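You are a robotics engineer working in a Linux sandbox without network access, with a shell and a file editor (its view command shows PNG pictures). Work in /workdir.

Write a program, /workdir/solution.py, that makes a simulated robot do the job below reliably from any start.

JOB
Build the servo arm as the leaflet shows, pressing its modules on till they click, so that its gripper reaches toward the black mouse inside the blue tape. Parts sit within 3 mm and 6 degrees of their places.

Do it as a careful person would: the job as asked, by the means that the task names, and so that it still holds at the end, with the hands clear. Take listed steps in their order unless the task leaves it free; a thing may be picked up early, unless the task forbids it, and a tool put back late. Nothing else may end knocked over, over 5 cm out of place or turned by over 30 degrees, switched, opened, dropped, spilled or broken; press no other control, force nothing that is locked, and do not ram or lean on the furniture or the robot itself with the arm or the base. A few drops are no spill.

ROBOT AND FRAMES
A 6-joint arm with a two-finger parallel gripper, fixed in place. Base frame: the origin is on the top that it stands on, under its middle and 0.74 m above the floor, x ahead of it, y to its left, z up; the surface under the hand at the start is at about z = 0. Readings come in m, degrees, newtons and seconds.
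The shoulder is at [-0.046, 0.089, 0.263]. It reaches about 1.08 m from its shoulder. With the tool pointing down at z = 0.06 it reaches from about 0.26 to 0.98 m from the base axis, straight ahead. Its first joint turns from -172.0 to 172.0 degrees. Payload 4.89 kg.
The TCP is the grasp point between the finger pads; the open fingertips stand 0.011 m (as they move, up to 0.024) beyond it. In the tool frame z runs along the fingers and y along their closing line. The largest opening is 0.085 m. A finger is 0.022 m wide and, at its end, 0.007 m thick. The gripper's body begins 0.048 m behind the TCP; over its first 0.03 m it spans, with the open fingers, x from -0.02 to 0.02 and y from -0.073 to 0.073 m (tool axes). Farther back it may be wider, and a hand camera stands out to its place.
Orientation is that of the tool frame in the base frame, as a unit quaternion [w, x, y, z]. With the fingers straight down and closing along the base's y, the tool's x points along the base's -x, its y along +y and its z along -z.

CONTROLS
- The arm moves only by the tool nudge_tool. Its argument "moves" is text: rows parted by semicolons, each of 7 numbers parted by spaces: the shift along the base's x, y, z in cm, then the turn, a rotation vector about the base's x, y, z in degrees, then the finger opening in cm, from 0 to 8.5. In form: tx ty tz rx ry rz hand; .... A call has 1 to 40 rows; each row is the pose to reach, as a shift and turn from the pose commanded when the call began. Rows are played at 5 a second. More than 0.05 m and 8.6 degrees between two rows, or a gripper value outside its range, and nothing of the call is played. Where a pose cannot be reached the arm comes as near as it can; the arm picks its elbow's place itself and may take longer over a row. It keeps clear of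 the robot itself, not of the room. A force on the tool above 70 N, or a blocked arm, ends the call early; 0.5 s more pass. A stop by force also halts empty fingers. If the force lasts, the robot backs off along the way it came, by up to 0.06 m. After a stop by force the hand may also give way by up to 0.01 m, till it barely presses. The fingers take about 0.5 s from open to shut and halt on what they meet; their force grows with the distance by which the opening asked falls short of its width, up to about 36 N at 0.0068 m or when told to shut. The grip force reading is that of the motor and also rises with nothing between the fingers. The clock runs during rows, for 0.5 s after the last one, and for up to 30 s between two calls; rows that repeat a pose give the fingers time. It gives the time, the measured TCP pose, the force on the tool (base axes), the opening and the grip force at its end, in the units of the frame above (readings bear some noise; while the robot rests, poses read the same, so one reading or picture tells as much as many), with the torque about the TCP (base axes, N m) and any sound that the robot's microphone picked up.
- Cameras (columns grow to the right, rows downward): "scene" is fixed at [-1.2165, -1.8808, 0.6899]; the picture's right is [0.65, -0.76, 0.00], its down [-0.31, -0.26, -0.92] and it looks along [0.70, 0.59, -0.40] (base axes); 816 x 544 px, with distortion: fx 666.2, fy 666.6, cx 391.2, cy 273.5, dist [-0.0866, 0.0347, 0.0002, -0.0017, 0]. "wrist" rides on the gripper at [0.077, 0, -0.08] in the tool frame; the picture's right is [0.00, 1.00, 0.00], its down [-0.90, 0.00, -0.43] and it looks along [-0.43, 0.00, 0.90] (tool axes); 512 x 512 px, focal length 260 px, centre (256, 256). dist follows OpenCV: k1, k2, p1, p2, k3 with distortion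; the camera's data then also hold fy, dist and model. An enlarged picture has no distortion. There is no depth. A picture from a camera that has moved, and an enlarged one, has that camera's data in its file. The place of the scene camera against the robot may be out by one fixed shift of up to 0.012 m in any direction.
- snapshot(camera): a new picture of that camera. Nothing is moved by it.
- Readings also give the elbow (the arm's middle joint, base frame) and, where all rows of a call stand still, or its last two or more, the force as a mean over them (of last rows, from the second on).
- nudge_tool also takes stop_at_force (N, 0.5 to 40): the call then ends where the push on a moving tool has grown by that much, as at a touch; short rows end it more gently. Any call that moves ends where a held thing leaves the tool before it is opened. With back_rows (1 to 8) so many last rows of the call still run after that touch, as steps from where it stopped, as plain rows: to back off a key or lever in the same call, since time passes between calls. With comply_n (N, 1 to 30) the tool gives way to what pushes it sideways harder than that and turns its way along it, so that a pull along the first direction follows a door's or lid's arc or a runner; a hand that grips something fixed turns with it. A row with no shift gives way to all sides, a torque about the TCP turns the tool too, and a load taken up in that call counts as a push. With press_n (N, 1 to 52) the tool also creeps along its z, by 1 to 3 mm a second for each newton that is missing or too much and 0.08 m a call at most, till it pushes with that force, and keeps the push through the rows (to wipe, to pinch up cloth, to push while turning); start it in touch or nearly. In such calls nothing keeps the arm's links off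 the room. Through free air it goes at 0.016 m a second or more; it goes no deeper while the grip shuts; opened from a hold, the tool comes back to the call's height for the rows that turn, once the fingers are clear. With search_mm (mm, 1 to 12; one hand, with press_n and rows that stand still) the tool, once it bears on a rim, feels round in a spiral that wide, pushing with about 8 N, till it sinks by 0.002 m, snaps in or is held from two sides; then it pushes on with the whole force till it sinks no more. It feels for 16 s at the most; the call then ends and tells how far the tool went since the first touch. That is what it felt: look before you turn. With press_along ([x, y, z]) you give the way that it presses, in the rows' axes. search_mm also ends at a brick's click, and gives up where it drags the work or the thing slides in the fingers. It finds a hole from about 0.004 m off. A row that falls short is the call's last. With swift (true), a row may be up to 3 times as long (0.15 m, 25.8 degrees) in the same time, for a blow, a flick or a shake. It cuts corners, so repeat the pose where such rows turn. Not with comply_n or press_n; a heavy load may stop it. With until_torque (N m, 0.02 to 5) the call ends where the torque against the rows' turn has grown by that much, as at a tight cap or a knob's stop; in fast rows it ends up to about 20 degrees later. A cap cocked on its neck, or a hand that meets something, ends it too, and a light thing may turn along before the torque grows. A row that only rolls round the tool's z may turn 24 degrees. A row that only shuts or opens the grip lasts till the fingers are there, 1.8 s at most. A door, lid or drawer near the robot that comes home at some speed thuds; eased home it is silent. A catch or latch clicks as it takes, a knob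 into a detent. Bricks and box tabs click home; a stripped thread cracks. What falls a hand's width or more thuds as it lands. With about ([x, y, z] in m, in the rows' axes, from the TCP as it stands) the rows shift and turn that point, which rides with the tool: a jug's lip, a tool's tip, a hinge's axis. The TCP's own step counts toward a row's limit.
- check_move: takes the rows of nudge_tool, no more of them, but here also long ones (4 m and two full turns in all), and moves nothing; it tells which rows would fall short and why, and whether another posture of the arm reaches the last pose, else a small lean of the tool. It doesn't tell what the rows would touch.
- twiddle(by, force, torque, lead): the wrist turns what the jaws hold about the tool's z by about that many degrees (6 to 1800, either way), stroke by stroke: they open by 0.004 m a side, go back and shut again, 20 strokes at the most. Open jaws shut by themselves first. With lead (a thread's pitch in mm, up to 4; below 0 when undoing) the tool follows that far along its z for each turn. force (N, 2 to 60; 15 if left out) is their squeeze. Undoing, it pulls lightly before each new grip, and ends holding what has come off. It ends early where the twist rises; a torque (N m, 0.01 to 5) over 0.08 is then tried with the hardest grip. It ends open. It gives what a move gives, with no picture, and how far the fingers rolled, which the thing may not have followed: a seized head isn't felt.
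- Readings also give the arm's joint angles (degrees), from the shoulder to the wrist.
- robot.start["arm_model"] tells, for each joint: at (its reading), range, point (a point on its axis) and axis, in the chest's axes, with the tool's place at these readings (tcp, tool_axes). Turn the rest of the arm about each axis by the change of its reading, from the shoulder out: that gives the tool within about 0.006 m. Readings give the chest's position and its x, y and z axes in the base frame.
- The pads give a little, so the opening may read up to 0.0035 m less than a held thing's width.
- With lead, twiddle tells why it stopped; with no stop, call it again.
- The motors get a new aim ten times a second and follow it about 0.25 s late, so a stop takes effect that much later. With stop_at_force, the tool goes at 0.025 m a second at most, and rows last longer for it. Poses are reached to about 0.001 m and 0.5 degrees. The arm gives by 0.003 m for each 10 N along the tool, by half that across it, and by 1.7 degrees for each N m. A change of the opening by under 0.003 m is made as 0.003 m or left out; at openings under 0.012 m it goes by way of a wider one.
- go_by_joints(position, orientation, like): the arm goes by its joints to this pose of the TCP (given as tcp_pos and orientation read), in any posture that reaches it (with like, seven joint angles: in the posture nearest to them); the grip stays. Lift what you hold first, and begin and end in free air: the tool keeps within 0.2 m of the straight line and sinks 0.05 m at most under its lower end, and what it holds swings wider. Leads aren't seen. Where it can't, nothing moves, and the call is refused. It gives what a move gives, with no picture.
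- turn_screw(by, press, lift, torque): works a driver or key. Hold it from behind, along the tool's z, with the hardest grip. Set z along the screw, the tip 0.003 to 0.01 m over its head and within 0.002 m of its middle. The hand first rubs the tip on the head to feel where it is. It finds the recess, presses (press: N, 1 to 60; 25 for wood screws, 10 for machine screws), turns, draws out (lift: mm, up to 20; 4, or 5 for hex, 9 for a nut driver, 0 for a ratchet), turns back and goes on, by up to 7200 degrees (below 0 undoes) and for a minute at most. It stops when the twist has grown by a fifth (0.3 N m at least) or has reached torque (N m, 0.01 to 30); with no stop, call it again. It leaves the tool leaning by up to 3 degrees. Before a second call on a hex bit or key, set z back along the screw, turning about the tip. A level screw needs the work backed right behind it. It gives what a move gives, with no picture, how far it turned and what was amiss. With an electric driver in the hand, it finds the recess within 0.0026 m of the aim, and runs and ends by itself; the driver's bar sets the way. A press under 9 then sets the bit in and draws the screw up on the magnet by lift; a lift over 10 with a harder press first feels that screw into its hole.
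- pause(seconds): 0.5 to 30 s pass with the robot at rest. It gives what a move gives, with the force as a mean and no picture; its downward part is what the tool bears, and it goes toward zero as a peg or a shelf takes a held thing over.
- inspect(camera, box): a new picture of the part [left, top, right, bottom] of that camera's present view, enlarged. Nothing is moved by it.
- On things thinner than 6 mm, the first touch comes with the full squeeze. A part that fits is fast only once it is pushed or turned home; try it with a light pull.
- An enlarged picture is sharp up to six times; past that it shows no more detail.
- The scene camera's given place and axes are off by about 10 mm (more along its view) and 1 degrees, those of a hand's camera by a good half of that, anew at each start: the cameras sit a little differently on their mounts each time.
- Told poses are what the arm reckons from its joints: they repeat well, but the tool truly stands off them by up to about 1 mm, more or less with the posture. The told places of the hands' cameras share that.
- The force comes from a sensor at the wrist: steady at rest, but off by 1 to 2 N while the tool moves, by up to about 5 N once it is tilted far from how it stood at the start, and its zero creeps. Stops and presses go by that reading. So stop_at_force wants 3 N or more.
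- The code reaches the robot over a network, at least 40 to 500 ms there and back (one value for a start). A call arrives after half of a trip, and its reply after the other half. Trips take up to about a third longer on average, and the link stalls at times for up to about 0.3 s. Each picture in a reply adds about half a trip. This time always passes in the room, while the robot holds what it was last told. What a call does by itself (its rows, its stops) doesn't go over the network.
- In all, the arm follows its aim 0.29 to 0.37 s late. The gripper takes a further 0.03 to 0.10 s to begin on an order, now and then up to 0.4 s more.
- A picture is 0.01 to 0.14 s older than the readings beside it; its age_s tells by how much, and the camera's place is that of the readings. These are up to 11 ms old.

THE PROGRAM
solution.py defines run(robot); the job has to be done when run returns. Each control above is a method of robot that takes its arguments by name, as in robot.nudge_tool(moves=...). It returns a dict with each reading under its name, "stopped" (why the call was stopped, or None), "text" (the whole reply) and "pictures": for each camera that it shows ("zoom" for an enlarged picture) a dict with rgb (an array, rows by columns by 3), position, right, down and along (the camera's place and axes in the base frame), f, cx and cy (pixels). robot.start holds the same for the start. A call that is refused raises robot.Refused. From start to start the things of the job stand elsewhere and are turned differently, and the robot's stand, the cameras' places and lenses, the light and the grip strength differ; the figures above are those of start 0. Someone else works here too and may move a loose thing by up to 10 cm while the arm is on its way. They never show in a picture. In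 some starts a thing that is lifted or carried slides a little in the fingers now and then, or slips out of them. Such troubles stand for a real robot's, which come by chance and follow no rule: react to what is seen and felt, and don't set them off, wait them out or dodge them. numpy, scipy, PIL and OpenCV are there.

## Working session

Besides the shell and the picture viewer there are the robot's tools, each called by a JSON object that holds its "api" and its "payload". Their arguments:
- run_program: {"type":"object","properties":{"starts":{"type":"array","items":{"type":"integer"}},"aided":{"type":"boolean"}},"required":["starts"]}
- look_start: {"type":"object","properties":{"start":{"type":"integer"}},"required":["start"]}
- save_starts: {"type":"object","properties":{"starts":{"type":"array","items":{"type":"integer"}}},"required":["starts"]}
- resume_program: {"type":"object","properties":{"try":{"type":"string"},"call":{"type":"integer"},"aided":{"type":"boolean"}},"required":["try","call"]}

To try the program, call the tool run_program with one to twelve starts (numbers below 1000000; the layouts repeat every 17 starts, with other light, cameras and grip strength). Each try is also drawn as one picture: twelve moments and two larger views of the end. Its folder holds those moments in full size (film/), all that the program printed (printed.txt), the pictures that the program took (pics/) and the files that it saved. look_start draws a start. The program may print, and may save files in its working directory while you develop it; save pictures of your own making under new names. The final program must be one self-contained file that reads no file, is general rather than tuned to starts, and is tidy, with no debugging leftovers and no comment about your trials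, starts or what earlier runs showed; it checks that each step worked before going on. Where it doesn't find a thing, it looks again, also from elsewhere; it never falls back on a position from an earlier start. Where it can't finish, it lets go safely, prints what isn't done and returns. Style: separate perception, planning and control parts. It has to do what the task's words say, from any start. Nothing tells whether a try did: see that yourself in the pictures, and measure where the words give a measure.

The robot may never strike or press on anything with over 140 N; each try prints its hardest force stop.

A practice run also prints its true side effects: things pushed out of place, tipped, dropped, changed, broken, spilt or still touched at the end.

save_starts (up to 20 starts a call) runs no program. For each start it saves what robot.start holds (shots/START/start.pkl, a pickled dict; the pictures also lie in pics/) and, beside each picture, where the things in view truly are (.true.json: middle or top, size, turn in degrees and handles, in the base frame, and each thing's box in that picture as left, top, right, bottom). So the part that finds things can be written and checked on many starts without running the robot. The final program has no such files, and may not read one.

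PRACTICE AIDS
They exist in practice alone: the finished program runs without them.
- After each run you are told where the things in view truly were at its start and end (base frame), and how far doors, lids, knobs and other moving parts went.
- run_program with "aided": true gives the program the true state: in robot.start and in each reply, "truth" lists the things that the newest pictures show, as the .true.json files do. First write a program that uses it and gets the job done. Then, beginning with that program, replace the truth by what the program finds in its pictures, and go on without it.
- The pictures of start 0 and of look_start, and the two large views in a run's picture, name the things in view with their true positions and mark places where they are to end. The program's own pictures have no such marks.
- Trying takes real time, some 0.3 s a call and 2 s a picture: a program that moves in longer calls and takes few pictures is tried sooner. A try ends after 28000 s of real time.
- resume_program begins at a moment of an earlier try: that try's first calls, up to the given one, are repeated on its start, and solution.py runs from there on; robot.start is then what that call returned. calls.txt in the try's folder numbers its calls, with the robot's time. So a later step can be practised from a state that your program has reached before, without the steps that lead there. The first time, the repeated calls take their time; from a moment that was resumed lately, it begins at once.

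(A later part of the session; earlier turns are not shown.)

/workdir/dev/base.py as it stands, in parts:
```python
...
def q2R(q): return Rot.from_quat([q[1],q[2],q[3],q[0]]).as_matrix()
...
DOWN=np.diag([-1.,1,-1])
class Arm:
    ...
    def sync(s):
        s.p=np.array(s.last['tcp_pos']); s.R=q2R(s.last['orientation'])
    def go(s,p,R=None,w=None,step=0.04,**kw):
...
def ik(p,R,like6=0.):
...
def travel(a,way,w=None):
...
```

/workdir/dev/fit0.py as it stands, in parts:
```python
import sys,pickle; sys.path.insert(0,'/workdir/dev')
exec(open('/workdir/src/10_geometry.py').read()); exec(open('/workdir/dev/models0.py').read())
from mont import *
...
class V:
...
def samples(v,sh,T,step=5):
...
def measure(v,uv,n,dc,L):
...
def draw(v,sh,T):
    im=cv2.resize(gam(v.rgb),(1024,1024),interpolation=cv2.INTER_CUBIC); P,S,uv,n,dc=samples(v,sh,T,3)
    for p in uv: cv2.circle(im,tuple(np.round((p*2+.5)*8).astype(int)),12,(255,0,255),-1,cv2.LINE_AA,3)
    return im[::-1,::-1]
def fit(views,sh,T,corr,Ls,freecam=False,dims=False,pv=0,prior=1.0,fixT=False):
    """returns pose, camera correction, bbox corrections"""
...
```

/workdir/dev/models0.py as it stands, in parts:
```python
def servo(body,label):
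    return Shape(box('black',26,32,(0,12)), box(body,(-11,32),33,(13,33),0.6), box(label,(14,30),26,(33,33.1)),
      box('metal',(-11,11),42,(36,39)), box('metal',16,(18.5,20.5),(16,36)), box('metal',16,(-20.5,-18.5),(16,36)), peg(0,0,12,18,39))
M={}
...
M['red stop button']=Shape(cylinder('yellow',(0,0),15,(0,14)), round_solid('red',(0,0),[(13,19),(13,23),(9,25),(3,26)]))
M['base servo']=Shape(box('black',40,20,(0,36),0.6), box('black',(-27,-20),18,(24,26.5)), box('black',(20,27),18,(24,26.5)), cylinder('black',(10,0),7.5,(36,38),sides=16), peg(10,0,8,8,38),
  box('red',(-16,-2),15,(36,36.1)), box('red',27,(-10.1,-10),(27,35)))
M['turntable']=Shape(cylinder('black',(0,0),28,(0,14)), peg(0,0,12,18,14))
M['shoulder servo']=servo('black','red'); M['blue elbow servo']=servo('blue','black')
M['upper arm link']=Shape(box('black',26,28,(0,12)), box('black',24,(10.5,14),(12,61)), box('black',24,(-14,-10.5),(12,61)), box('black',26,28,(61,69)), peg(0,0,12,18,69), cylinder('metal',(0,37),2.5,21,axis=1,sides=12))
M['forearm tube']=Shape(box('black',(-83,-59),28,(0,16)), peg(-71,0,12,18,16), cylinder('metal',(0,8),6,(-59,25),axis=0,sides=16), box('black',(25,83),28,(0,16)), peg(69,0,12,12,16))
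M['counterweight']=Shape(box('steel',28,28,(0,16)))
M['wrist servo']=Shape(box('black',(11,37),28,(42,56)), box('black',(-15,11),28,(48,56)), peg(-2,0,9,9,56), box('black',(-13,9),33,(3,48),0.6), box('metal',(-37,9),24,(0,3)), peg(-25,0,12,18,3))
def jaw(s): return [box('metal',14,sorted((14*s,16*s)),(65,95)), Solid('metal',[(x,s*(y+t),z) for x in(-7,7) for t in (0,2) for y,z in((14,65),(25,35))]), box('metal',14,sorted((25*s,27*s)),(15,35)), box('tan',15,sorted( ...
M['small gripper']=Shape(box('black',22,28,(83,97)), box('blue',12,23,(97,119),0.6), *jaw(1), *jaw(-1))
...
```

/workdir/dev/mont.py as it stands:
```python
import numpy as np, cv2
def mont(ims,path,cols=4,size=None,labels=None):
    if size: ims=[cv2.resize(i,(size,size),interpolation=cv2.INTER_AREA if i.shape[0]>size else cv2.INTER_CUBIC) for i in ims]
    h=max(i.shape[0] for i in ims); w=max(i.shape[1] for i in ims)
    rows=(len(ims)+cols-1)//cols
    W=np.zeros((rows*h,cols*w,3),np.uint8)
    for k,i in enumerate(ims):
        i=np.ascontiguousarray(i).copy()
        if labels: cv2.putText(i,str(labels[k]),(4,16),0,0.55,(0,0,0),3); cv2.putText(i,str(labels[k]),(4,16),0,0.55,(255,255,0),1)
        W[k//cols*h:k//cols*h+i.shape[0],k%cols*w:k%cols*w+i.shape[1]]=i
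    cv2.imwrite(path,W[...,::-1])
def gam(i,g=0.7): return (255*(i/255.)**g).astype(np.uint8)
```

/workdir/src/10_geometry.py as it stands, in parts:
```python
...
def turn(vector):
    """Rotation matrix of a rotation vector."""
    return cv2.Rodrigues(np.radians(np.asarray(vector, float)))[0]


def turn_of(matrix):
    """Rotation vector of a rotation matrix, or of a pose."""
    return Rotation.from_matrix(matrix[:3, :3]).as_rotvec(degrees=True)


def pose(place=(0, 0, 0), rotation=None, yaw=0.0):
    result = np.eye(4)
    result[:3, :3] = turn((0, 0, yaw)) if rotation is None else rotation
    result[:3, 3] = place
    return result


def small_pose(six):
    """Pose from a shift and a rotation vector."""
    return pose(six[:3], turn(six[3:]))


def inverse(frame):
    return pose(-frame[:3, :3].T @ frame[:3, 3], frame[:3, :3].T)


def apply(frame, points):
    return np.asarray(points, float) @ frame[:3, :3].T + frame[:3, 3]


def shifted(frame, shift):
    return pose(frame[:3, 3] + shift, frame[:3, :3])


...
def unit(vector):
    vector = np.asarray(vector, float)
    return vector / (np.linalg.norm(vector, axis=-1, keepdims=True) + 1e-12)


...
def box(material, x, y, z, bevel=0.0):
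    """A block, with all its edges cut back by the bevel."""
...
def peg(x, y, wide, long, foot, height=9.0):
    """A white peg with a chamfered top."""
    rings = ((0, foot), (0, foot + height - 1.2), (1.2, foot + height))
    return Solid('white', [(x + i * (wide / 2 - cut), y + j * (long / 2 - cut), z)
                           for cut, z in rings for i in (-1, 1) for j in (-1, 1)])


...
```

View /workdir/pics/a.png

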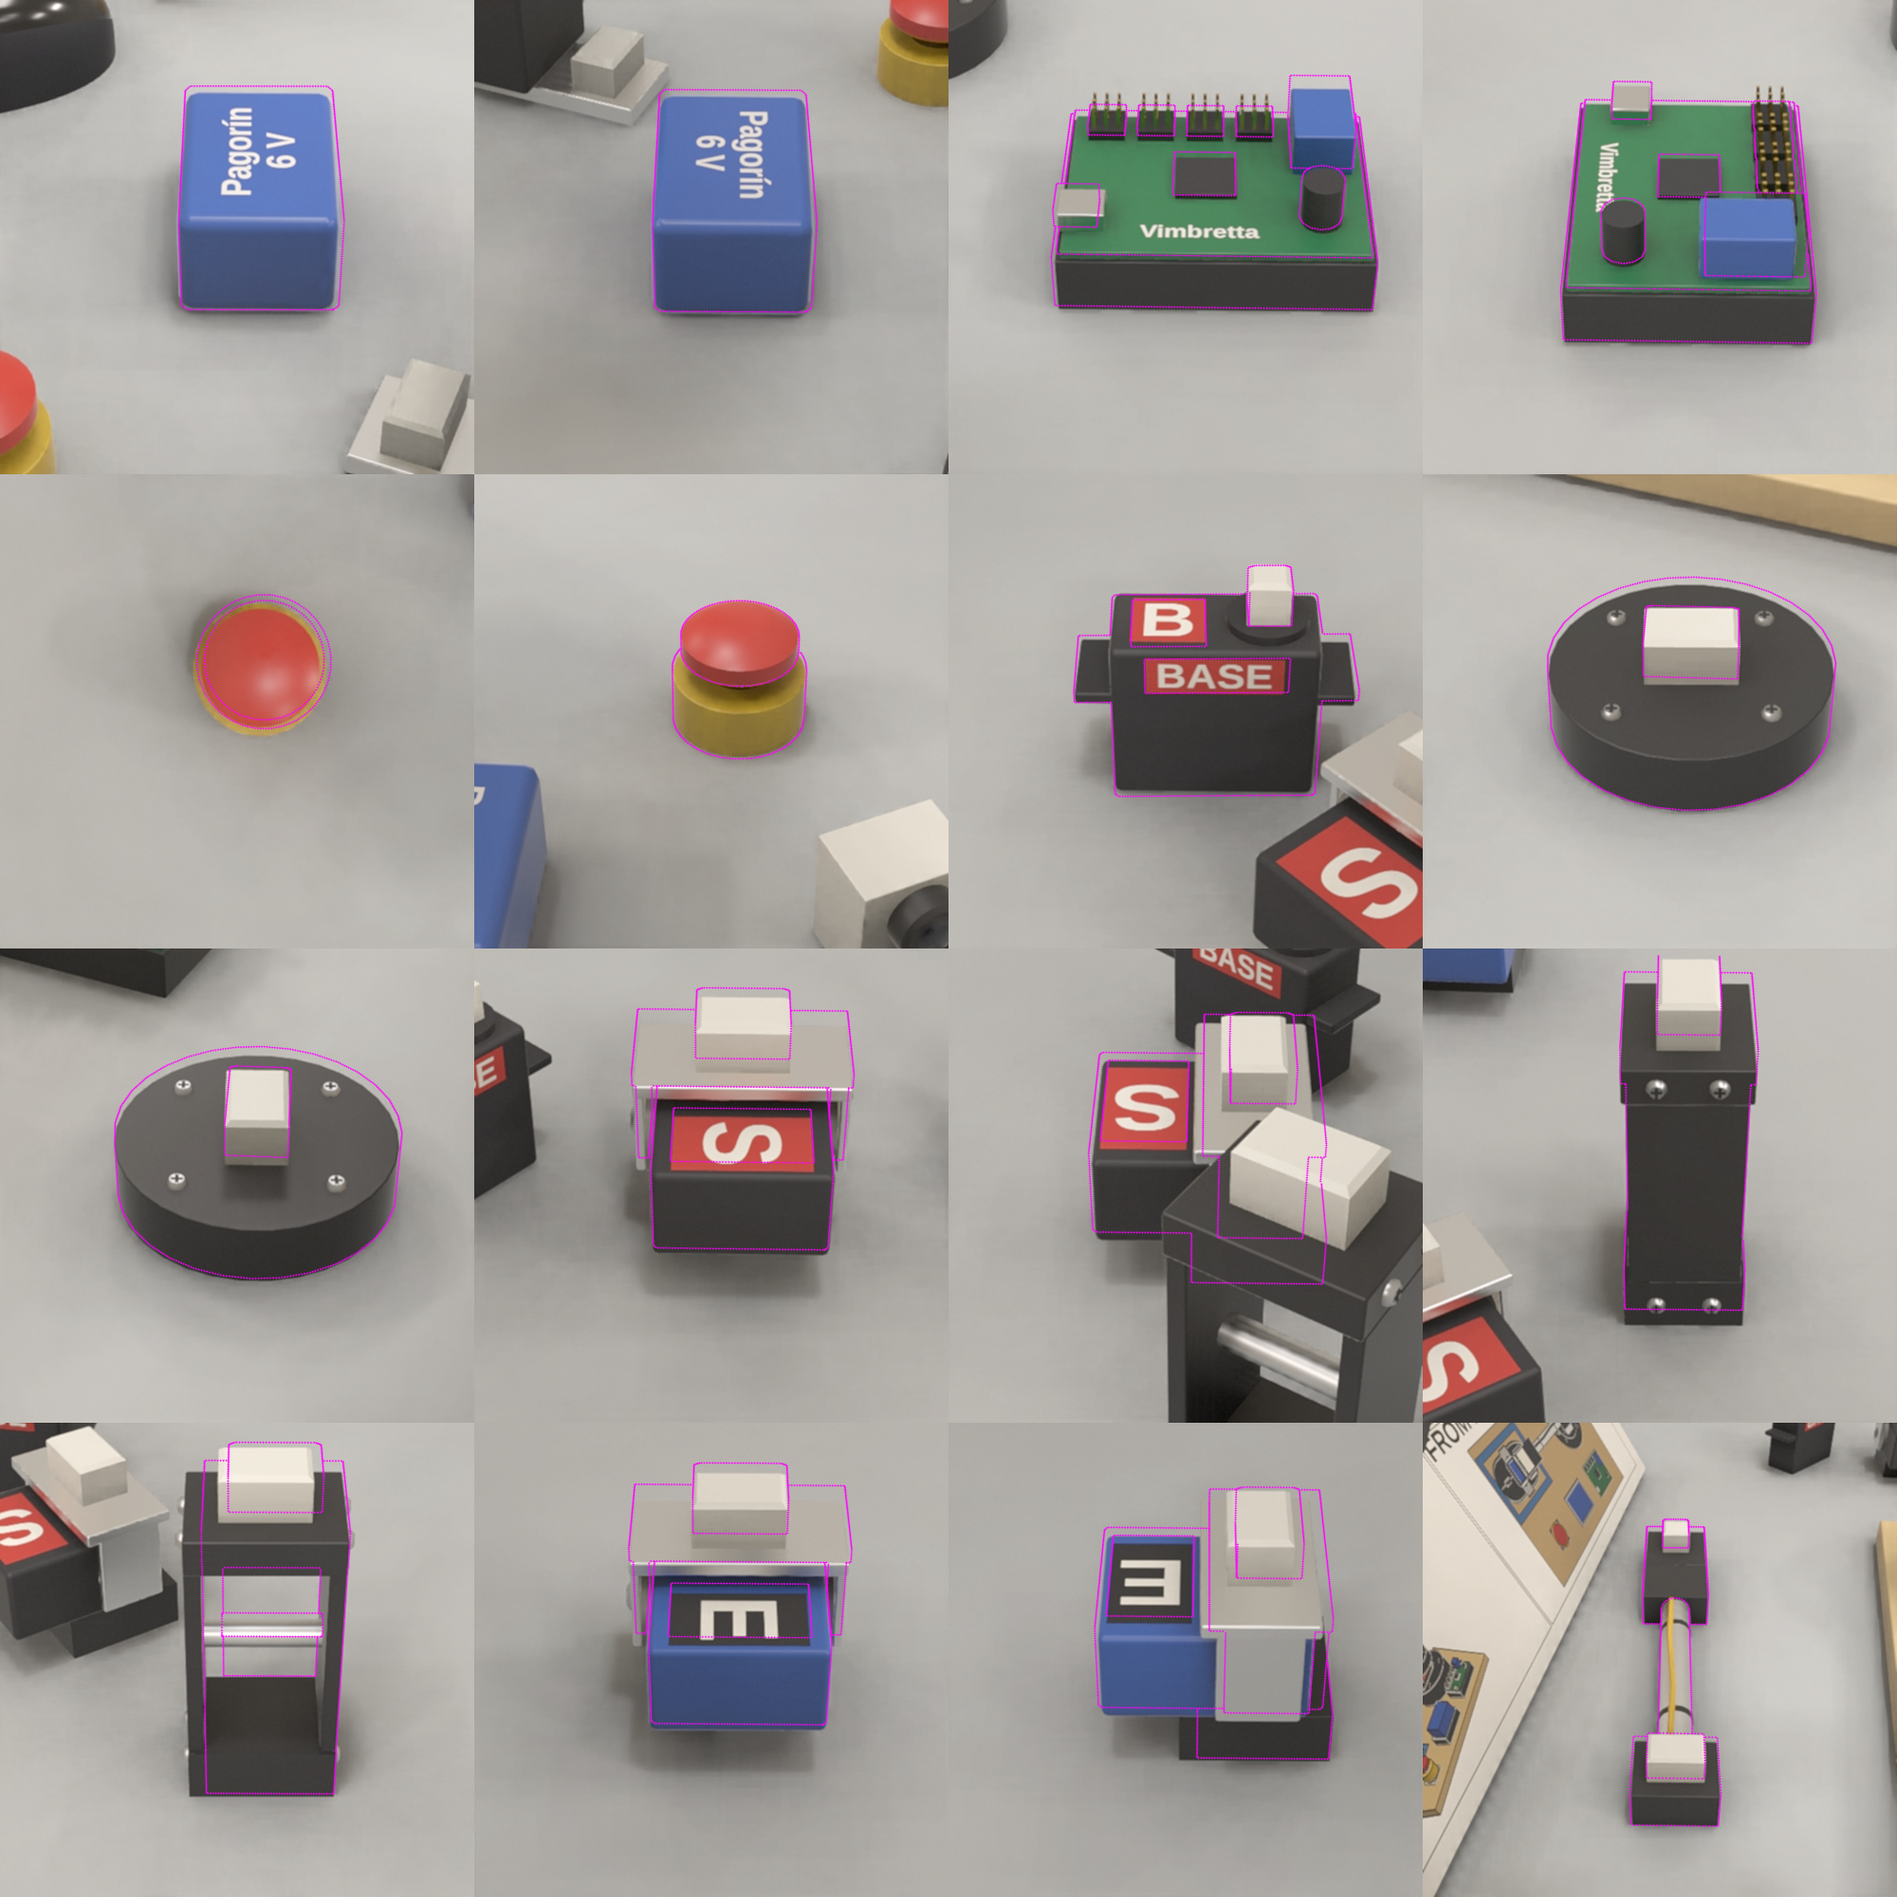

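View /workdir/pics/b.png

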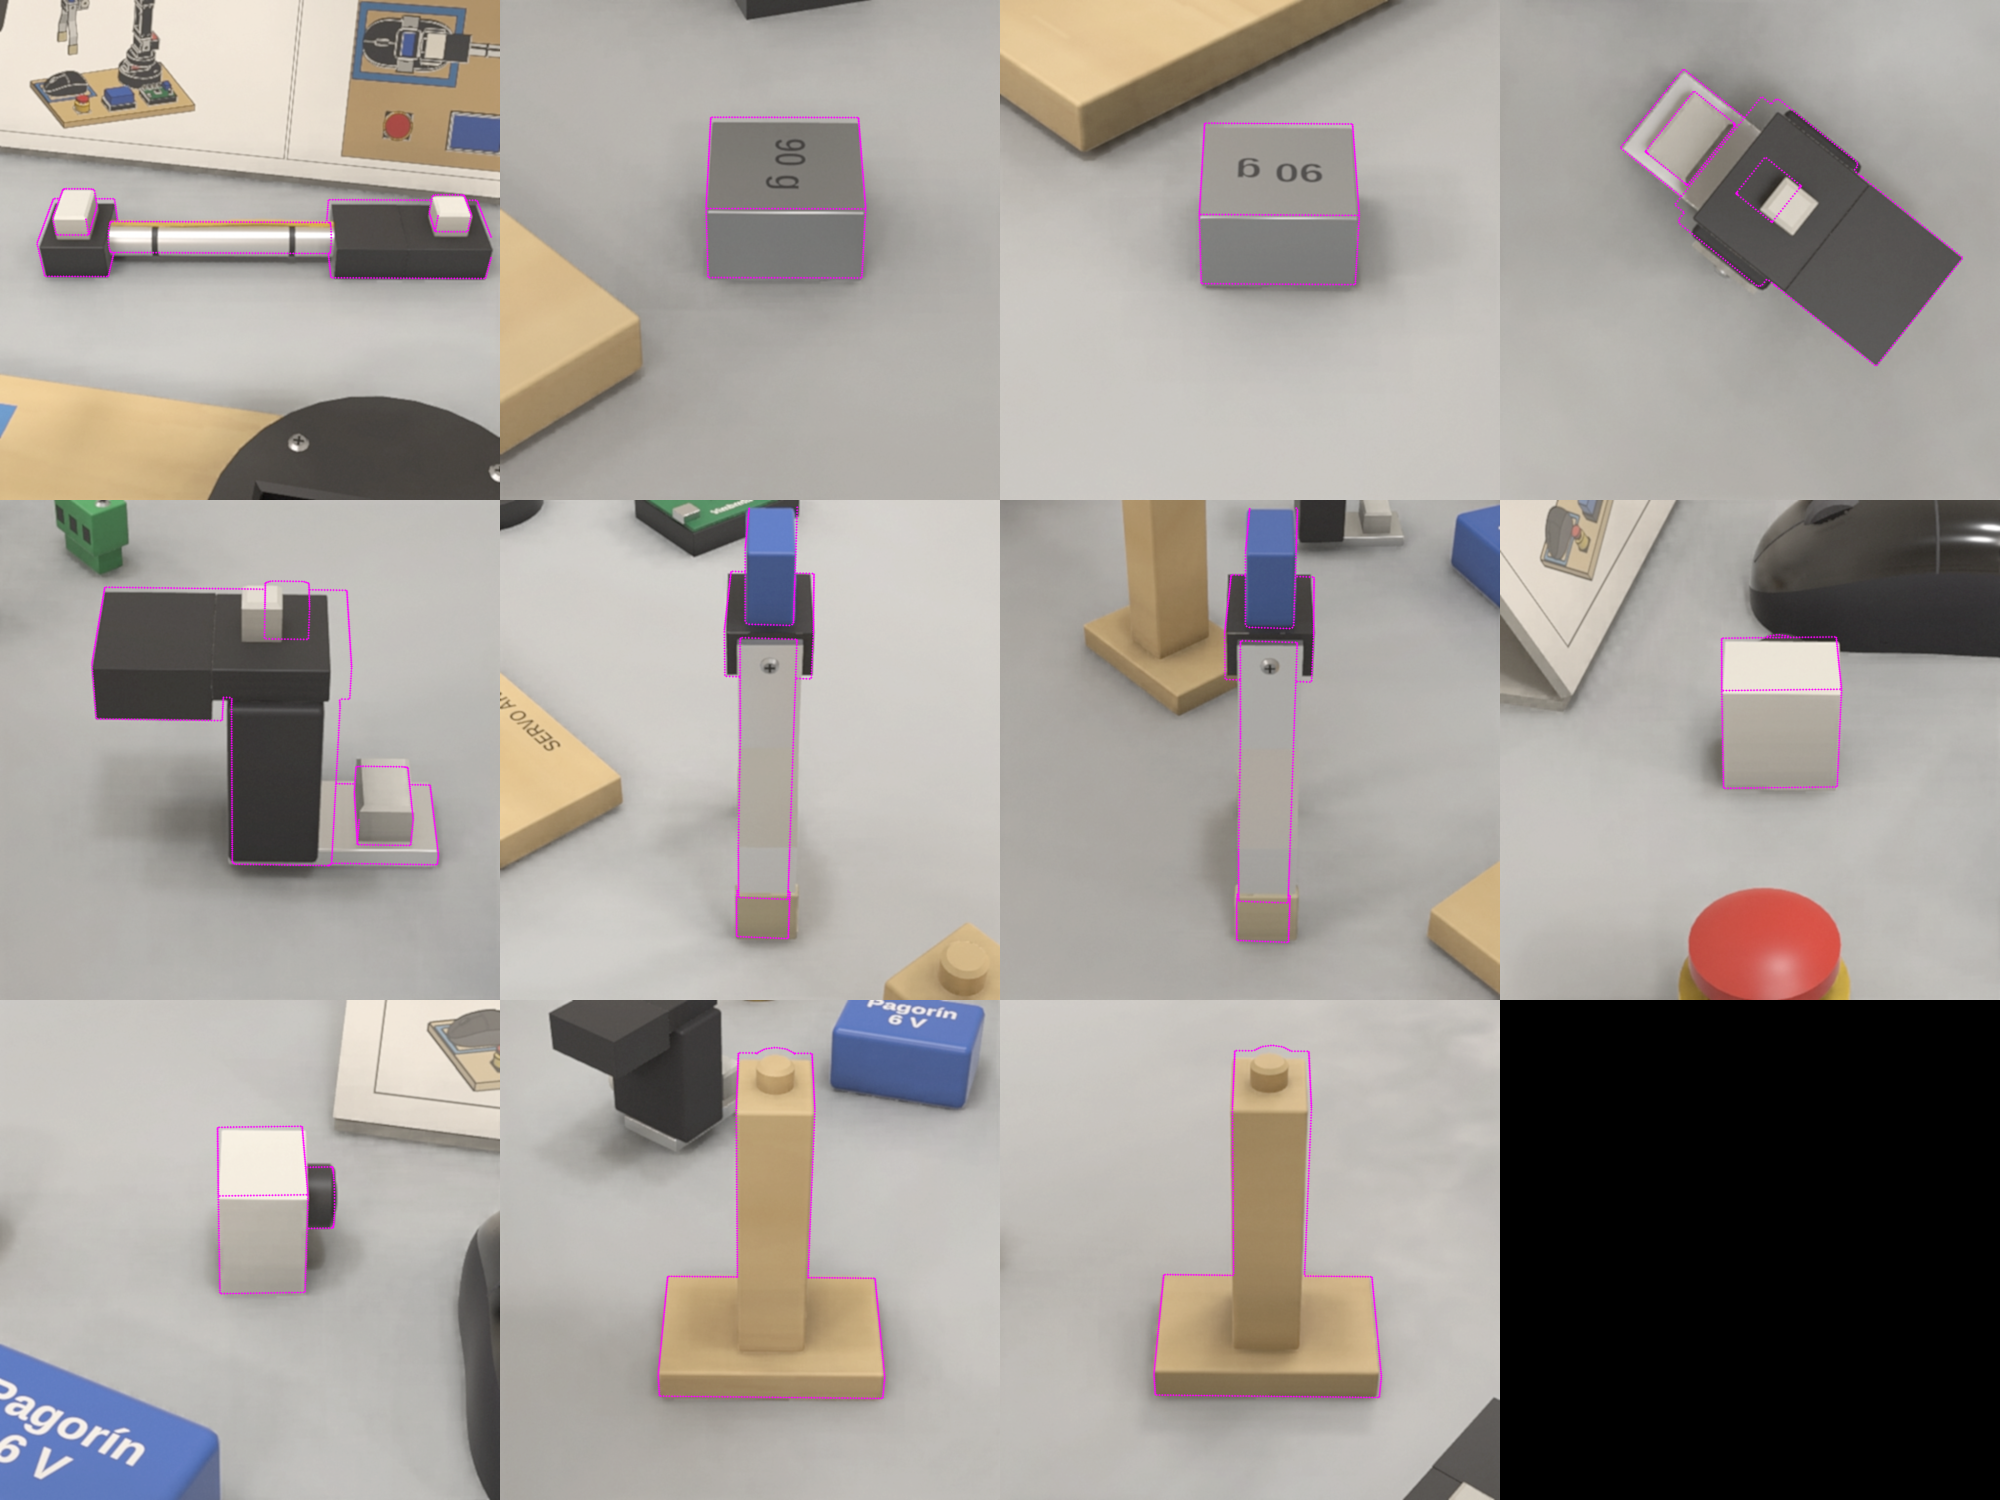

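```bash
cd /workdir && cat > dev/t2.py <<'EOF'
exec(open('/workdir/dev/fit0.py').read())
import base
from scipy.optimize import least_squares
L=pickle.load(open('runs/004_start1/log.pkl','rb'))
LL=[l for l in L if l['name'] in('board','boardpart')]
vs=[V(l['pic']) for l in LL]
c=np.array([2.94,-11.8,-2.65,-0.19,0.48,-0.39]); sh=M['board']
T,c=fit(vs,sh,pose((604,220,0)),c,[2,1.5,1],freecam=True,pv=0.3)
obs=[]
def axes(l):
    q=np.radians(base.ik(l['tcp'],base.q2R(l['quat']))); e=np.array([np.cos(q[0]),np.sin(q[0]),0]); n=np.array([-e[1],e[0],0]); Z=np.array([0,0,1.])
    S=np.array([60,0,263.]); E=S+425*(e*np.sin(q[1])+Z*np.cos(q[1])); Wr=E+392*(e*np.sin(q[1]+q[3])+Z*np.cos(q[1]+q[3])); p=q[1]+q[3]-q[4]; a=e*np.cos(p)-Z*np.sin(p); W=Wr+134*n+100*a
    return [(S,Z),(S,n),(E,n),(Wr,-n),(W,-a)],(unit(E-S),unit(Wr-E),n,a)
for v,l in zip(vs,LL):
    P,S,uv,n,dc=samples(v,sh,T); s=v.f/np.linalg.norm(v.cam[:3,3]-T[:3,3]); off,g=measure(v,uv,n,dc,max(3,int(s))); m=g>5
    obs.append((P[m],(uv+off[:,None]*n)[m],n[m],s,axes(l)))
def res(x):
    Tb=T@small_pose(x[:6]); out=[]
    for v,(P,q,n,s,(ax,ln)) in zip(vs,obs):
        cam=v.told@small_pose(c+x[6:12])
        for (p,a),d in zip(ax,x[15:20]): cam=pose(p)@pose(rotation=turn(a*d))@pose(-p)@cam
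        cam=shifted(cam,sum(a*d for a,d in zip(ln,x[20:24])))
        k=apply(inverse(cam)@Tb,P); uv=k[:,:2]/k[:,2:]*v.f*(1+x[12]/100)+v.c+x[13:15]
        out.append(((uv-q)*n).sum(1)/s)
    return np.concatenate(out)
B=[0,1,5,6,7,8,9,10,11]
for name,idx in (('base',B),('z',B+[2]),('z,f',B+[2,12]),('z,pp',B+[2,13,14]),('z,tilt',B+[2,3,4]),('z,joints',B+[2,16,17,18,19]),('z,joints,tilt',B+[2,3,4,16,17,18,19]),('z,joints,links',B+[2,16,17,18,19,20,21,22,23]),('all',[i for i in range(24) if i!=15])):
    def f(y):
        x=np.zeros(24); x[idx]=y; return res(x)
    r=least_squares(f,np.zeros(len(idx)),loss='soft_l1',f_scale=0.2)
    print(name,np.median(abs(r.fun)).round(3),dict(zip(idx,r.x.round(2).tolist())))
for l in LL[:6]:
    p,R=l['cmd']; print((np.array(l['tcp'])-p).round(4)*1000, turn_of(base.q2R(l['quat'])@R.T).round(2), (base.q2R(l['quat']).T@(l['pic']['position']-l['tcp'])*1000).round(2))
EOF
time python3 dev/t2.py
```

```text
n 12861 median|e| 0.091 pose [603.86 220.02   0.  ] 0.01 cam [  3.18 -12.11  -1.72  -0.19   0.45  -0.42]
per view [[0.66, -0.22, 0.19], [-0.69, 0.12, 0.15], [-0.23, -0.45, -0.3], [0.14, 0.75, -0.23], [0.18, -0.53, -0.39], [0.21, -0.11, -0.33], [-0.44, 0.55, -0.09], [-0.26, 0.62, 0.31], [-0.18, 0.16, 0.09], [-0.41, 0.21, 0.09], [0.12, 0.23, 0.27], [0.52, -0.08, -0.08], [-0.5, -0.42, -0.39], [0.86, -0.05, -0.05], [-0.38, -0.11, -0.43], [0.62, 0.05, -0.31], [-0.48, -0.27, -0.51], [0.68, -0.1, -0.2], [-0.46, -0.08, -0.5], [0.65, -0.11, -0.38], [-0.62, -0.17, -0.55]]
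base 0.306 {0: 0.12, 1: -0.02, 5: -0.05, 6: 0.53, 7: -1.35, 8: 0.15, 9: -0.19, 10: -0.1, 11: 0.05}
z 0.172 {0: 0.14, 1: -0.13, 5: -0.01, 6: 0.25, 7: 1.25, 8: -1.91, 9: 0.09, 10: -0.06, 11: 0.02, 2: 2.15}
z,f 0.171 {0: 0.14, 1: -0.14, 5: -0.01, 6: 0.22, 7: 1.33, 8: -0.58, 9: 0.1, 10: -0.06, 11: 0.02, 2: 2.18, 12: -0.41}
z,pp 0.167 {0: 0.15, 1: -0.13, 5: -0.02, 6: 0.16, 7: 0.86, 8: -1.87, 9: -0.01, 10: -0.04, 11: 0.03, 2: 2.16, 13: 0.09, 14: 0.4}
z,tilt 0.174 {0: 0.15, 1: -0.13, 5: -0.0, 6: 0.15, 7: 1.3, 8: -1.91, 9: 0.1, 10: -0.05, 11: 0.02, 2: 2.14, 3: 0.01, 4: 0.07}
z,joints 0.145 {0: 0.28, 1: -0.32, 5: -0.02, 6: -0.21, 7: 1.1, 8: -1.78, 9: 0.07, 10: 0.01, 11: 0.04, 2: 1.75, 16: -0.03, 17: 0.11, 18: 0.15, 19: 0.02}
z,joints,tilt 0.142 {0: 0.24, 1: -0.35, 5: -0.02, 6: -0.23, 7: 1.11, 8: -1.83, 9: 0.07, 10: 0.01, 11: 0.04, 2: 1.56, 3: 0.02, 4: 0.04, 16: 0.0, 17: 0.09, 18: 0.14, 19: 0.03}
z,joints,links 0.14 {0: 0.24, 1: -0.21, 5: -0.02, 6: -0.29, 7: 1.27, 8: -1.77, 9: 0.1, 10: 0.02, 11: 0.05, 2: 1.64, 16: 0.02, 17: 0.04, 18: 0.17, 19: 0.03, 20: -0.08, 21: 0.16, 22: 0.16, 23: -0.9}
all 0.135 {0: 0.44, 1: -0.15, 2: 0.6, 3: -0.02, 4: 0.05, 5: -0.02, 6: -0.29, 7: 0.96, 8: -0.2, 9: -0.0, 10: 0.0, 11: 0.05, 12: -0.42, 13: -0.16, 14: 0.63, 16: 0.09, 17: 0.02, 18: 0.16, 19: 0.05, 20: -0.16, 21: 0.74, 22: 0.4, 23: -1.01}
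[-0.1  0.3  0.3] [-0.06 -0.08 -0.07] [ 77.45  -0.49 -79.64]
[-0.3  0.5  0.1] [-0.15  0.11  0.05] [ 77.6   -0.43 -80.23]
[0.1 0.5 0.3] [ 0.14 -0.04 -0.18] [ 77.62   0.37 -80.13]
[-0.3  0.4  0.4] [0.13 0.   0.08] [ 77.73   0.73 -79.99]
[-0.4  0.1  0.4] [-0.07 -0.17  0.09] [ 77.47   0.95 -80.04]
[-0.   0.8  0.2] [ 0.11  0.17 -0.01] [ 77.04   1.17 -80.15]
real	0m13.885s
user	0m20.874s
sys	0m0.306s
```

```bash
cd /workdir && cat > dev/t3.py <<'EOF'
exec(open('/workdir/dev/fit0.py').read())
import base
L=pickle.load(open('runs/004_start1/log.pkl','rb'))
Rs=[];d=[];P=[];Rm=[]
for l in L:
    v=V(l['pic']); R=base.q2R(l['quat']); Rm.append(R.T@v.told[:3,:3])
m=Rotation.from_matrix(Rm).mean(); print('mount',m.as_matrix().round(4)); print('rot scatter',(Rotation.from_matrix(Rm)*m.inv()).as_rotvec(degrees=True).std(0))
A=[];b=[];E=[]
for l in L:
    v=V(l['pic']); R=v.told[:3,:3]@m.as_matrix().T
    A.append(np.c_[R,np.eye(3)]); b.append(v.told[:3,3]-np.array(l['tcp'])*1000); E.append(np.r_[(np.array(l['tcp'])-l['cmd'][0])*1000,turn_of(R@l['cmd'][1].T)])
A=np.concatenate(A); b=np.concatenate(b); x=np.linalg.lstsq(A,b,rcond=None)[0]; print(x.round(2),(b-A@x).reshape(-1,3).std(0))
print('tracking',np.mean(E,0).round(2),np.std(E,0).round(2))
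for s in range(17):
    d=pickle.load(open(f'shots/{s}/start.pkl','rb')); v=V(d['pictures']['wrist']); R=v.told[:3,:3]@m.as_matrix().T
    print(s,(v.told[:3,3]-np.array(d['tcp_pos'])*1000-R@[77,0,-80]).round(2),d['chest position'],turn_of(R@base.q2R(d['orientation']).T).round(2), ((np.array(d['arm_model']['tcp'])+d['chest position']-d['tcp_pos'])*1000).round(1))
EOF
time python3 dev/t3.py
```

```text
mount [[-0.0009 -0.9027 -0.4303]
 [ 1.     -0.0012  0.0004]
 [-0.0009 -0.4303  0.9027]]
rot scatter [0.07946383 0.11393133 0.06179639]
[ 76.95  -0.06 -79.99  -0.89  -0.45   0.08] [0.16779841 0.17983836 0.2333228 ]
tracking [-0.19  0.27  0.14  0.07  0.09 -0.02] [0.27 0.3  0.22 0.13 0.11 0.11]
0 [0.89 0.31 0.39] [-0.0001, -0.0, 0.263] [-0.1  -0.06  0.04] [-0.1  0.   0.2]
1 [-1.05 -0.27  0.05] [0.0003, 0.0001, 0.263] [ 0.03  0.11 -0.01] [0.3 0.4 0.1]
2 [ 0.62 -0.27  0.12] [-0.0001, 0.0001, 0.2631] [-0.17 -0.02  0.13] [-0.2  0.1  0.2]
3 [-0.56 -0.4   0.13] [-0.0002, 0.0, 0.2629] [ 0.02 -0.03 -0.02] [-0.4  0.1  0.1]
4 [0.6  0.58 0.1 ] [0.0001, -0.0, 0.2631] [-0.07 -0.03 -0.01] [0.1 0.  0.1]
5 [ 0.33 -0.48  0.03] [-0.0001, -0.0001, 0.263] [-0.15 -0.09  0.1 ] [-0.1 -0.1  0. ]
6 [-1.61 -0.65 -0.41] [-0.0001, -0.0002, 0.263] [-0.04  0.01  0.08] [-0.1 -0.2  0.3]
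7 [ 0.82 -0.44 -0.08] [0.0001, -0.0, 0.2629] [0.05 0.03 0.15] [ 0.1 -0.1 -0.1]
8 [-0.32 -0.79 -0.12] [-0.0, -0.0001, 0.2631] [-0.06  0.09 -0.01] [-0.2 -0.1  0.1]
9 [-0.17  0.99  0.03] [-0.0, -0.0001, 0.2629] [-0.01  0.05  0.05] [0. 0. 0.]
10 [-1.   -0.54  0.1 ] [0.0001, -0.0001, 0.2631] [-0.04  0.    0.  ] [-0.2  0.1  0.3]
11 [ 0.79  0.47 -0.  ] [0.0001, 0.0002, 0.2629] [-0.08 -0.15  0.06] [ 0.1  0.2 -0.1]
12 [ 0.43  0.57 -0.17] [-0.0001, 0.0002, 0.2628] [-0.14  0.05  0.05] [ 0.1  0.1 -0.1]
13 [0.11 0.5  0.02] [0.0, 0.0, 0.2629] [-0.01 -0.05  0.06] [-0.2 -0.1  0. ]
14 [ 0.05 -0.68 -0.05] [0.0001, 0.0002, 0.2628] [-0.05 -0.04  0.06] [ 0.1  0.4 -0.5]
15 [-0.61 -0.24 -0.11] [0.0, 0.0001, 0.263] [ 0.01 -0.03 -0.04] [-0.3  0.2  0. ]
16 [0.61 0.57 0.22] [0.0001, -0.0002, 0.263] [-0.04  0.02  0.1 ] [ 0.2 -0.3  0. ]
real	0m0.689s
user	0m0.764s
sys	0m0.088s
```

```bash
cd /workdir && cat > dev/t2b.py <<'EOF'
src=open('/workdir/dev/t2.py').read()
exec(src[:src.index('B=[0,1')])
s_,c_=np.sin(np.radians(25.5)),np.cos(np.radians(25.5))
MT=pose((77,0,-80),np.array([[0,-c_,-s_],[1,0,0],[0,-s_,c_]]))
cam0=[v.told.copy() for v in vs]
tcp0=[pose(np.array(l['tcp'])*1000+[-.89,-.45,.08],base.q2R(l['quat']))@MT for l in LL]
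cmd0=[pose(l['cmd'][0]*1000+[-1.08,-.18,.22],l['cmd'][1])@MT for l in LL]
def mix(ws,wp):
    for j,v in enumerate(vs):
        Ts=[cam0[j],tcp0[j],cmd0[j]]; tools=[t@inverse(MT) for t in Ts]
        R=Rotation.from_matrix([t[:3,:3] for t in tools]).mean(np.array(ws)+1e-9).as_matrix()
        v.told=pose(sum(w*t[:3,3] for w,t in zip(wp,tools))/sum(wp),R)@MT
B=[0,1,5,6,7,8,9,10,11,2]
for ws,wp in (((1,0,0),(1,0,0)),((0,1,0),(0,1,0)),((0,0,1),(0,0,1)),((1,0,0),(0,1,0)),((1,1,0),(1,1,0)),((1,1,1),(1,1,1)),((1,0,1),(1,0,1))):
  mix(ws,wp)
  for idx in (B,B+[12]):
    def f(y):
        x=np.zeros(24); x[idx]=y; return res(x)
    r=least_squares(f,np.zeros(len(idx)),loss='soft_l1',f_scale=0.2)
    print(ws,wp,np.median(abs(r.fun)).round(3),dict(zip(idx,r.x.round(2).tolist())))
EOF
time python3 dev/t2b.py | tail -14
```

```text
(1, 0, 0) (1, 0, 0) 0.172 {0: 0.14, 1: -0.13, 5: -0.01, 6: 0.25, 7: 1.25, 8: -1.91, 9: 0.09, 10: -0.06, 11: 0.02, 2: 2.15}
(1, 0, 0) (1, 0, 0) 0.171 {0: 0.14, 1: -0.14, 5: -0.01, 6: 0.22, 7: 1.33, 8: -0.58, 9: 0.1, 10: -0.06, 11: 0.02, 2: 2.18, 12: -0.41}
(0, 1, 0) (0, 1, 0) 0.204 {0: 0.56, 1: -0.71, 5: 0.02, 6: -0.93, 7: 0.91, 8: -2.01, 9: 0.02, 10: 0.11, 11: 0.05, 2: 2.25}
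(0, 1, 0) (0, 1, 0) 0.201 {0: 0.56, 1: -0.71, 5: 0.02, 6: -0.94, 7: 0.99, 8: -0.66, 9: 0.04, 10: 0.11, 11: 0.05, 2: 2.29, 12: -0.41}
(0, 0, 1) (0, 0, 1) 0.292 {0: 0.62, 1: -1.05, 5: 0.21, 6: -1.16, 7: 0.99, 8: -2.39, 9: 0.02, 10: 0.11, 11: -0.18, 2: 2.67}
(0, 0, 1) (0, 0, 1) 0.293 {0: 0.62, 1: -1.05, 5: 0.21, 6: -1.16, 7: 1.0, 8: -2.1, 9: 0.02, 10: 0.11, 11: -0.18, 2: 2.67, 12: -0.09}
(1, 0, 0) (0, 1, 0) 0.15 {0: 0.12, 1: -0.21, 5: 0.0, 6: -0.04, 7: 0.95, 8: -1.83, 9: 0.04, 10: -0.02, 11: 0.01, 2: 2.08}
(1, 0, 0) (0, 1, 0) 0.144 {0: 0.13, 1: -0.22, 5: 0.0, 6: -0.06, 7: 1.06, 8: -0.1, 9: 0.06, 10: -0.01, 11: 0.0, 2: 2.13, 12: -0.53}
(1, 1, 0) (1, 1, 0) 0.142 {0: 0.34, 1: -0.42, 5: -0.0, 6: -0.34, 7: 1.06, 8: -1.98, 9: 0.05, 10: 0.02, 11: 0.05, 2: 2.18}
(1, 1, 0) (1, 1, 0) 0.139 {0: 0.35, 1: -0.43, 5: -0.0, 6: -0.37, 7: 1.15, 8: -0.54, 9: 0.07, 10: 0.03, 11: 0.05, 2: 2.22, 12: -0.44}
(1, 1, 1) (1, 1, 1) 0.152 {0: 0.41, 1: -0.63, 5: 0.07, 6: -0.66, 7: 1.03, 8: -2.1, 9: 0.04, 10: 0.06, 11: -0.02, 2: 2.31}
(1, 1, 1) (1, 1, 1) 0.15 {0: 0.41, 1: -0.64, 5: 0.07, 6: -0.66, 7: 1.09, 8: -1.17, 9: 0.05, 10: 0.06, 11: -0.02, 2: 2.34, 12: -0.29}
(1, 0, 1) (1, 0, 1) 0.173 {0: 0.34, 1: -0.59, 5: 0.1, 6: -0.51, 7: 1.05, 8: -2.12, 9: 0.04, 10: 0.04, 11: -0.06, 2: 2.36}
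(1, 0, 1) (1, 0, 1) 0.175 {0: 0.35, 1: -0.59, 5: 0.1, 6: -0.51, 7: 1.09, 8: -1.41, 9: 0.05, 10: 0.04, 11: -0.06, 2: 2.37, 12: -0.22}
real	0m13.019s
user	0m21.717s
sys	0m0.244s
```

```bash
cd /workdir && cat > dev/t1.py <<'EOF'
exec(open('/workdir/dev/fit0.py').read())
L=pickle.load(open('runs/004_start1/log.pkl','rb'))
c=np.array([3.18,-12.11,-1.72,-0.19,0.45,-0.42])+[0,1.1,-1.9,0.07,-0.03,0.02]
ALL={'arm battery':(0.355,0.308,0.013,-16,.07),'servo controller':(0.598,-0.013,0.012,-92,.09),'red stop button':(0.301,0.379,0.013,-103,.06),
'base servo':(0.84,0.347,0.024,-35,.08),'turntable':(0.678,0.063,0.012,-68,.08),'shoulder servo':(0.835,0.282,0.024,-173,.08),'upper arm link':(0.856,0.214,0.039,-116,.1),
'blue elbow servo':(1.001,0.217,0.024,151,.08),'forearm tube':(0.63,0.391,0.013,10,.19),'counterweight':(0.789,0.147,0.008,-133,.06),'wrist servo':(0.269,0.275,0.033,-128,.11),
'small gripper':(0.414,0.118,0.06,-131,.14),'white camera':(0.377,0.393,0.013,-168,.06),'stand':(0.305,0.165,0.047,0,.13)}
ims=[]
for n,(x,y,z,yaw,_) in ALL.items():
    if len(sys.argv)>1 and not any(a in n for a in sys.argv[1:]): continue
    vs=[V(l['pic']) for l in L if l['name']==n]; sh=M[n]
    T=pose((x*1000-1,y*1000,2.1),yaw=yaw)@pose((-sh.middle[0],-sh.middle[1],0)); print(n,T[:2,3].round(1),yaw)
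    T,_=fit(vs,sh,T,c,[3,2,1.5,1,1,0.7],dims=True,pv=0.25)
    ims+=[draw(v,sh,T) for v in vs[-2:]]
mont(ims[:16],'pics/a.png',4,450)
EOF
python3 - <<'EOF'
s=open('/workdir/dev/models0.py').read()
s=s.replace("(0,14)), peg(0,0,12,18,14))","(0,13)), peg(0,0,12,18,13,10))")
s=s.replace("box('black',26,32,(0,12)), box(body,(-11,32),33,(13,33),0.6), box(label,(14,30),26,(33,33.1))","box('black',30,30,(0,13)), box(body,(-10,30),32,(13,33),0.6), box(label,(13,28),26,(33,33.1))")
s=s.replace("box('metal',(-11,11),42,(36,39))","box('metal',22,41,(35,38))").replace("peg(0,0,12,18,39)","peg(0,0,12,18,38,10)").replace("(16,36))","(15,35))")
s=s.replace("box('black',26,28,(0,12)), box('black',24,(10.5,14),(12,61)), box('black',24,(-14,-10.5),(12,61)), box('black',26,28,(61,69)), peg(0,0,12,18,69)","box('black',26,30,(0,13)), box('black',24,(12,15),(13,60)), box('black',24,(-15,-12),(13,60)), box('black',26,30,(60,68)), peg(0,0,12,18,68,10)").replace("2.5,21,axis","2.5,24,axis")
s=s.replace("(0,16)), peg(-71,0,12,18,16)","(0,15)), peg(-71,0,12,18,15,10)").replace("(0,16)), peg(69,0,12,12,16)","(0,15)), peg(69,0,12,12,15,10)").replace("(0,8),6,","(0,7.5),6,")
s=s.replace("box('black',(11,37),28,(42,56)), box('black',(-15,11),28,(48,56)), peg(-2,0,9,9,56), box('black',(-13,9),33,(3,48),0.6), box('metal',(-37,9),24,(0,3)), peg(-25,0,12,18,3)","box('black',(13,37),28,(42,55)), box('black',(-11,13),28,(47,55)), peg(3,0,8,8,55,10), box('black',(-9,11),33,(3,45),0.6), box('metal',(-37,9),24,(0,3)), peg(-25,0,12,18,3,10)")
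s=s.replace("box('metal',14,","box('metal',16,").replace("for x in(-7,7)","for x in(-8,8)").replace("box('tan',15,","box('tan',17,").replace("peg(10,0,8,8,38)","peg(10,0,8,8,37,10)").replace("(36,38),sides","(35,37),sides").replace("40,20,(0,36)","40,20,(0,35)").replace("(36,36.1)","(35,35.1)").replace("(27,35))","(26,34))")
open('/workdir/dev/models0.py','w').write(s)
EOF
time python3 dev/t1.py | grep -v "per view" | sed 's/cam \[.*//'
cat dev/base.py > solution.py; cat >> solution.py <<'EOF'
def run(robot):
    a=Arm(robot); log=[]
    travel(a,[((0.6,0.1,0.3),DOWN),((0.72,-0.05,0.15),DOWN)])
    for w in (8.5,7,5.5,4,2.5,1.2,0):
        a.go(a.p,w=w); a.last=robot.pause(seconds=0.5)
        pics=[robot.snapshot(camera='wrist')['pictures']['wrist'],robot.inspect(camera='wrist',box=[116,220,396,500])['pictures']['zoom']]
        log.append(dict(w=w,pics=pics,last={k:v for k,v in a.last.items() if k!='pictures'}))
        a.go((0.72,-0.05,0.035))
        r=a.go((0.72,-0.05,0.0),step=0.002,stop_at_force=4)
        r=robot.pause(seconds=0.5); print(w,r['tcp_pos'],r['ft_force'],r['width'],r['grip_force'])
        a.last=r; a.sync(); a.go((0.72,-0.05,0.15),DOWN); print(a.last['tcp_pos'])
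    pickle.dump(log,open('log.pkl','wb'))
EOF
```

```text
arm battery [354. 308.] -16
n 578 median|e| 0.038 pose [353.24 307.92   2.1 ] -16.31 
   blue   x(-24.6?,24.6?)  y(-16.6?,16.6?)  z(-1.2,23.5)
servo controller [597. -13.] -92
n 2895 median|e| 0.027 pose [597.17 -12.88   2.1 ] -92.23 
   black  x(-29.8,30.0)  y(-23.0,22.8)  z(-1.4,10.6)
   green  x(-29.7,29.9)  y(-22.9,22.7)  z(12.6,11.4)
   blue   x(15.1,27.1)  y(2.0,19.0)  z(12.5,21.1)
   black  x(-7.9,4.1)  y(-6.1,6.0)  z(13.3,13.4)
   black  x(16.2,24.0)  y(-16.0,-8.1)  z(12.1,21.6)
   metal  x(-29.5,-21.1)  y(-15.9,-8.3)  z(15.7,16.2)
   black  x(-25.8,-18.5)  y(13.0,20.2)  z(12.1,15.0)
   black  x(-15.8,-8.5)  y(13.0,22.2)  z(12.4,15.5)
   black  x(-5.9,1.5)  y(13.0,22.2)  z(12.4,15.6)
   black  x(4.2,10.8)  y(14.0,22.1)  z(13.6?,16.7?)
red stop button [300. 379.] -103
n 378 median|e| 0.032 pose [299.68 379.45   2.1 ] -103.7 
   yellow x(-14.7?,14.8?)  y(-14.9?,14.8?)  z(-1.3,13.8?)
   red    x(-13.0?,13.0?)  y(-12.9?,13.0?)  z(17.6,24.8)
base servo [839. 347.] -35
n 419 median|e| 0.016 pose [838.08 345.62   2.1 ] -35.43 
   black  x(-19.7,19.7)  y(-10.0?,9.6?)  z(-0.4?,34.9?)
   black  x(-26.4,-20.0?)  y(-8.8?,9.0?)  z(24.3?,26.4?)
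   black  x(20.0?,26.4)  y(-8.8?,9.0?)  z(24.3?,26.4?)
   black  x(2.5?,17.5?)  y(-7.5?,7.5?)  z(35.0?,37.0?)
   white  x(5.9,14.0)  y(-4.1?,3.7?)  z(37.0?,46.4?)
   red    x(-16.0,-1.9)  y(-7.2?,7.4?)  z(35.4?,35.0?)
   red    x(-13.0,13.1)  y(-9.7?,-10.3?)  z(26.4?,33.7?)
turntable [677.  63.] -68
n 1508 median|e| 0.038 pose [677.44  62.27   2.1 ] -68.05 
   black  x(-28.0?,27.9?)  y(-27.9?,27.9?)  z(-1.7,10.9)
   white  x(-6.1?,6.1?)  y(-9.1?,9.1?)  z(11.1,21.4)
shoulder servo [841.4 282.9] -173
n 829 median|e| 0.028 pose [841.24 282.29   2.1 ] -173.48 
   black  x(-14.8?,15.9)  y(-15.0?,15.0?)  z(0.0?,13.0?)
   black  x(-10.0?,29.6)  y(-16.7,16.8)  z(10.9,30.5)
   red    x(12.1,28.3)  y(-13.1,13.1)  z(32.9,30.8)
   metal  x(-11.2,10.8)  y(-20.5,20.6)  z(36.3,36.8)
   metal  x(-8.0?,7.9)  y(18.5,19.4)  z(14.8?,35.0?)
   metal  x(-8.0?,8.0?)  y(-20.9,-18.0)  z(15.0?,35.0?)
   white  x(-5.4,5.7)  y(-8.1,9.0)  z(36.6,47.3)
upper arm link [855. 214.] -116
n 799 median|e| 0.018 pose [854.63 213.46   2.1 ] -115.53 
   black  x(-13.0,12.9)  y(-15.9,16.0)  z(-1.5,11.4)
   black  x(-12.0?,12.1?)  y(12.6,15.9)  z(13.0?,60.0?)
   black  x(-12.0,11.8)  y(-15.8,-13.2)  z(13.0?,60.0?)
   black  x(-13.0,12.7)  y(-15.8,16.0)  z(58.6,66.1)
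   white  x(-6.2,6.0)  y(-9.0,9.2)  z(66.4,76.6)
   metal  x(-0.8?,1.5?)  y(-12.6,12.6)  z(37.0?,36.1?)
blue elbow servo [1006.6  213.4] 151
n 992 median|e| 0.029 pose [1006.61  212.53    2.1 ] 151.07 
   black  x(-14.7,14.8)  y(-15.0?,16.1?)  z(-1.0?,12.8?)
   blue   x(-8.6,29.7)  y(-16.7,16.7)  z(10.9,30.6)
   black  x(12.5,28.0)  y(-12.8,12.4)  z(30.5,34.7)
   metal  x(-10.9,10.9)  y(-20.9,20.6)  z(36.1,38.0?)
   metal  x(-8.3,7.9)  y(19.1,19.5)  z(12.7,35.0?)
   metal  x(-8.0?,8.0?)  y(-21.0,-17.9)  z(15.0?,35.0?)
   white  x(-6.2,5.9)  y(-9.1,8.9)  z(36.7,46.8)
forearm tube [629. 391.] 10
n 992 median|e| 0.041 pose [629.18 390.44   2.1 ] 9.73 
   black  x(-83.0,-59.3)  y(-13.7,13.9)  z(-1.0,13.6)
   white  x(-77.4,-65.1)  y(-9.1,9.2)  z(13.7,24.0)
   metal  x(-59.0,25.6)  y(-6.0,6.0)  z(-0.1,14.3)
   black  x(25.4,82.8)  y(-13.8,13.8)  z(-1.1,13.7)
   white  x(62.9,75.2)  y(-6.2,6.1)  z(13.8,24.1)
counterweight [788. 147.] -133
n 659 median|e| 0.035 pose [788.05 146.72   2.1 ] -133.47 
   steel  x(-14.0?,14.0?)  y(-14.0?,14.0?)  z(-2.8,13.7)
wrist servo [268. 275.] -128
n 791 median|e| 0.031 pose [268.79 275.13   2.1 ] -128.27 
   black  x(13.3,37.2)  y(-13.7,14.2)  z(41.5,54.4)
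   black  x(-10.7,13.0?)  y(-13.7,14.1)  z(46.7,54.3)
   white  x(-0.9,7.3)  y(-3.6,4.4)  z(54.5,63.8)
   black  x(-9.7,10.1)  y(-16.8,17.1)  z(3.6,45.2?)
   metal  x(-36.6,9.0?)  y(-11.6,11.9)  z(2.6,3.3)
   white  x(-31.0,-18.9)  y(-11.4,9.2)  z(3.3,11.8)
small gripper [413. 118.] -131
n 1357 median|e| 0.051 pose [412.53 118.38   2.1 ] -130.68 
   black  x(-10.9,11.0)  y(-13.7,14.1)  z(83.3,96.4)
   blue   x(-6.2,6.1)  y(-11.1,11.7)  z(96.4,117.1)
   metal  x(-8.1,8.2)  y(13.9,16.7)  z(65.0?,94.2)
   metal  x(-8.0,8.0)  y(12.9,27.4)  z(34.9?,64.7?)
   metal  x(-8.0,8.1)  y(25.0,27.4)  z(15.2,35.0?)
   tan    x(-9.1,8.3)  y(23.4,28.3)  z(-0.1?,15.1?)
   metal  x(-8.0,8.1)  y(-16.4,-13.8)  z(64.9?,94.2)
   metal  x(-7.9,8.1)  y(-27.6,-13.1?)  z(35.0?,64.6?)
   metal  x(-7.9,8.1)  y(-27.5,-25.3)  z(15.5,35.0?)
   tan    x(-8.7,8.9)  y(-28.6,-23.7)  z(-0.4?,15.0?)
white camera [376. 393.] -168
n 440 median|e| 0.045 pose [375.66 392.47   2.1 ] -168.29 
   white  x(-6.1?,12.0?)  y(-12.0?,12.0?)  z(-1.6,24.0)
   black  x(-12.0?,-6.0?)  y(-6.7?,6.7?)  z(9.2?,22.7)
stand [304. 165.] 0
n 702 median|e| 0.05 pose [304.12 164.54   2.1 ] 0.0 
   wood   x(-29.9?,29.9?)  y(-19.5?,20.4?)  z(-1.6,7.4)
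   wood   x(-8.9?,9.0?)  y(-12.5?,11.7?)  z(8.0?,85.4?)
   wood   x(-5.0?,5.0?)  y(-5.0?,5.0?)  z(87.0?,93.0?)
real	0m4.002s
user	0m6.575s
sys	0m0.223s
```

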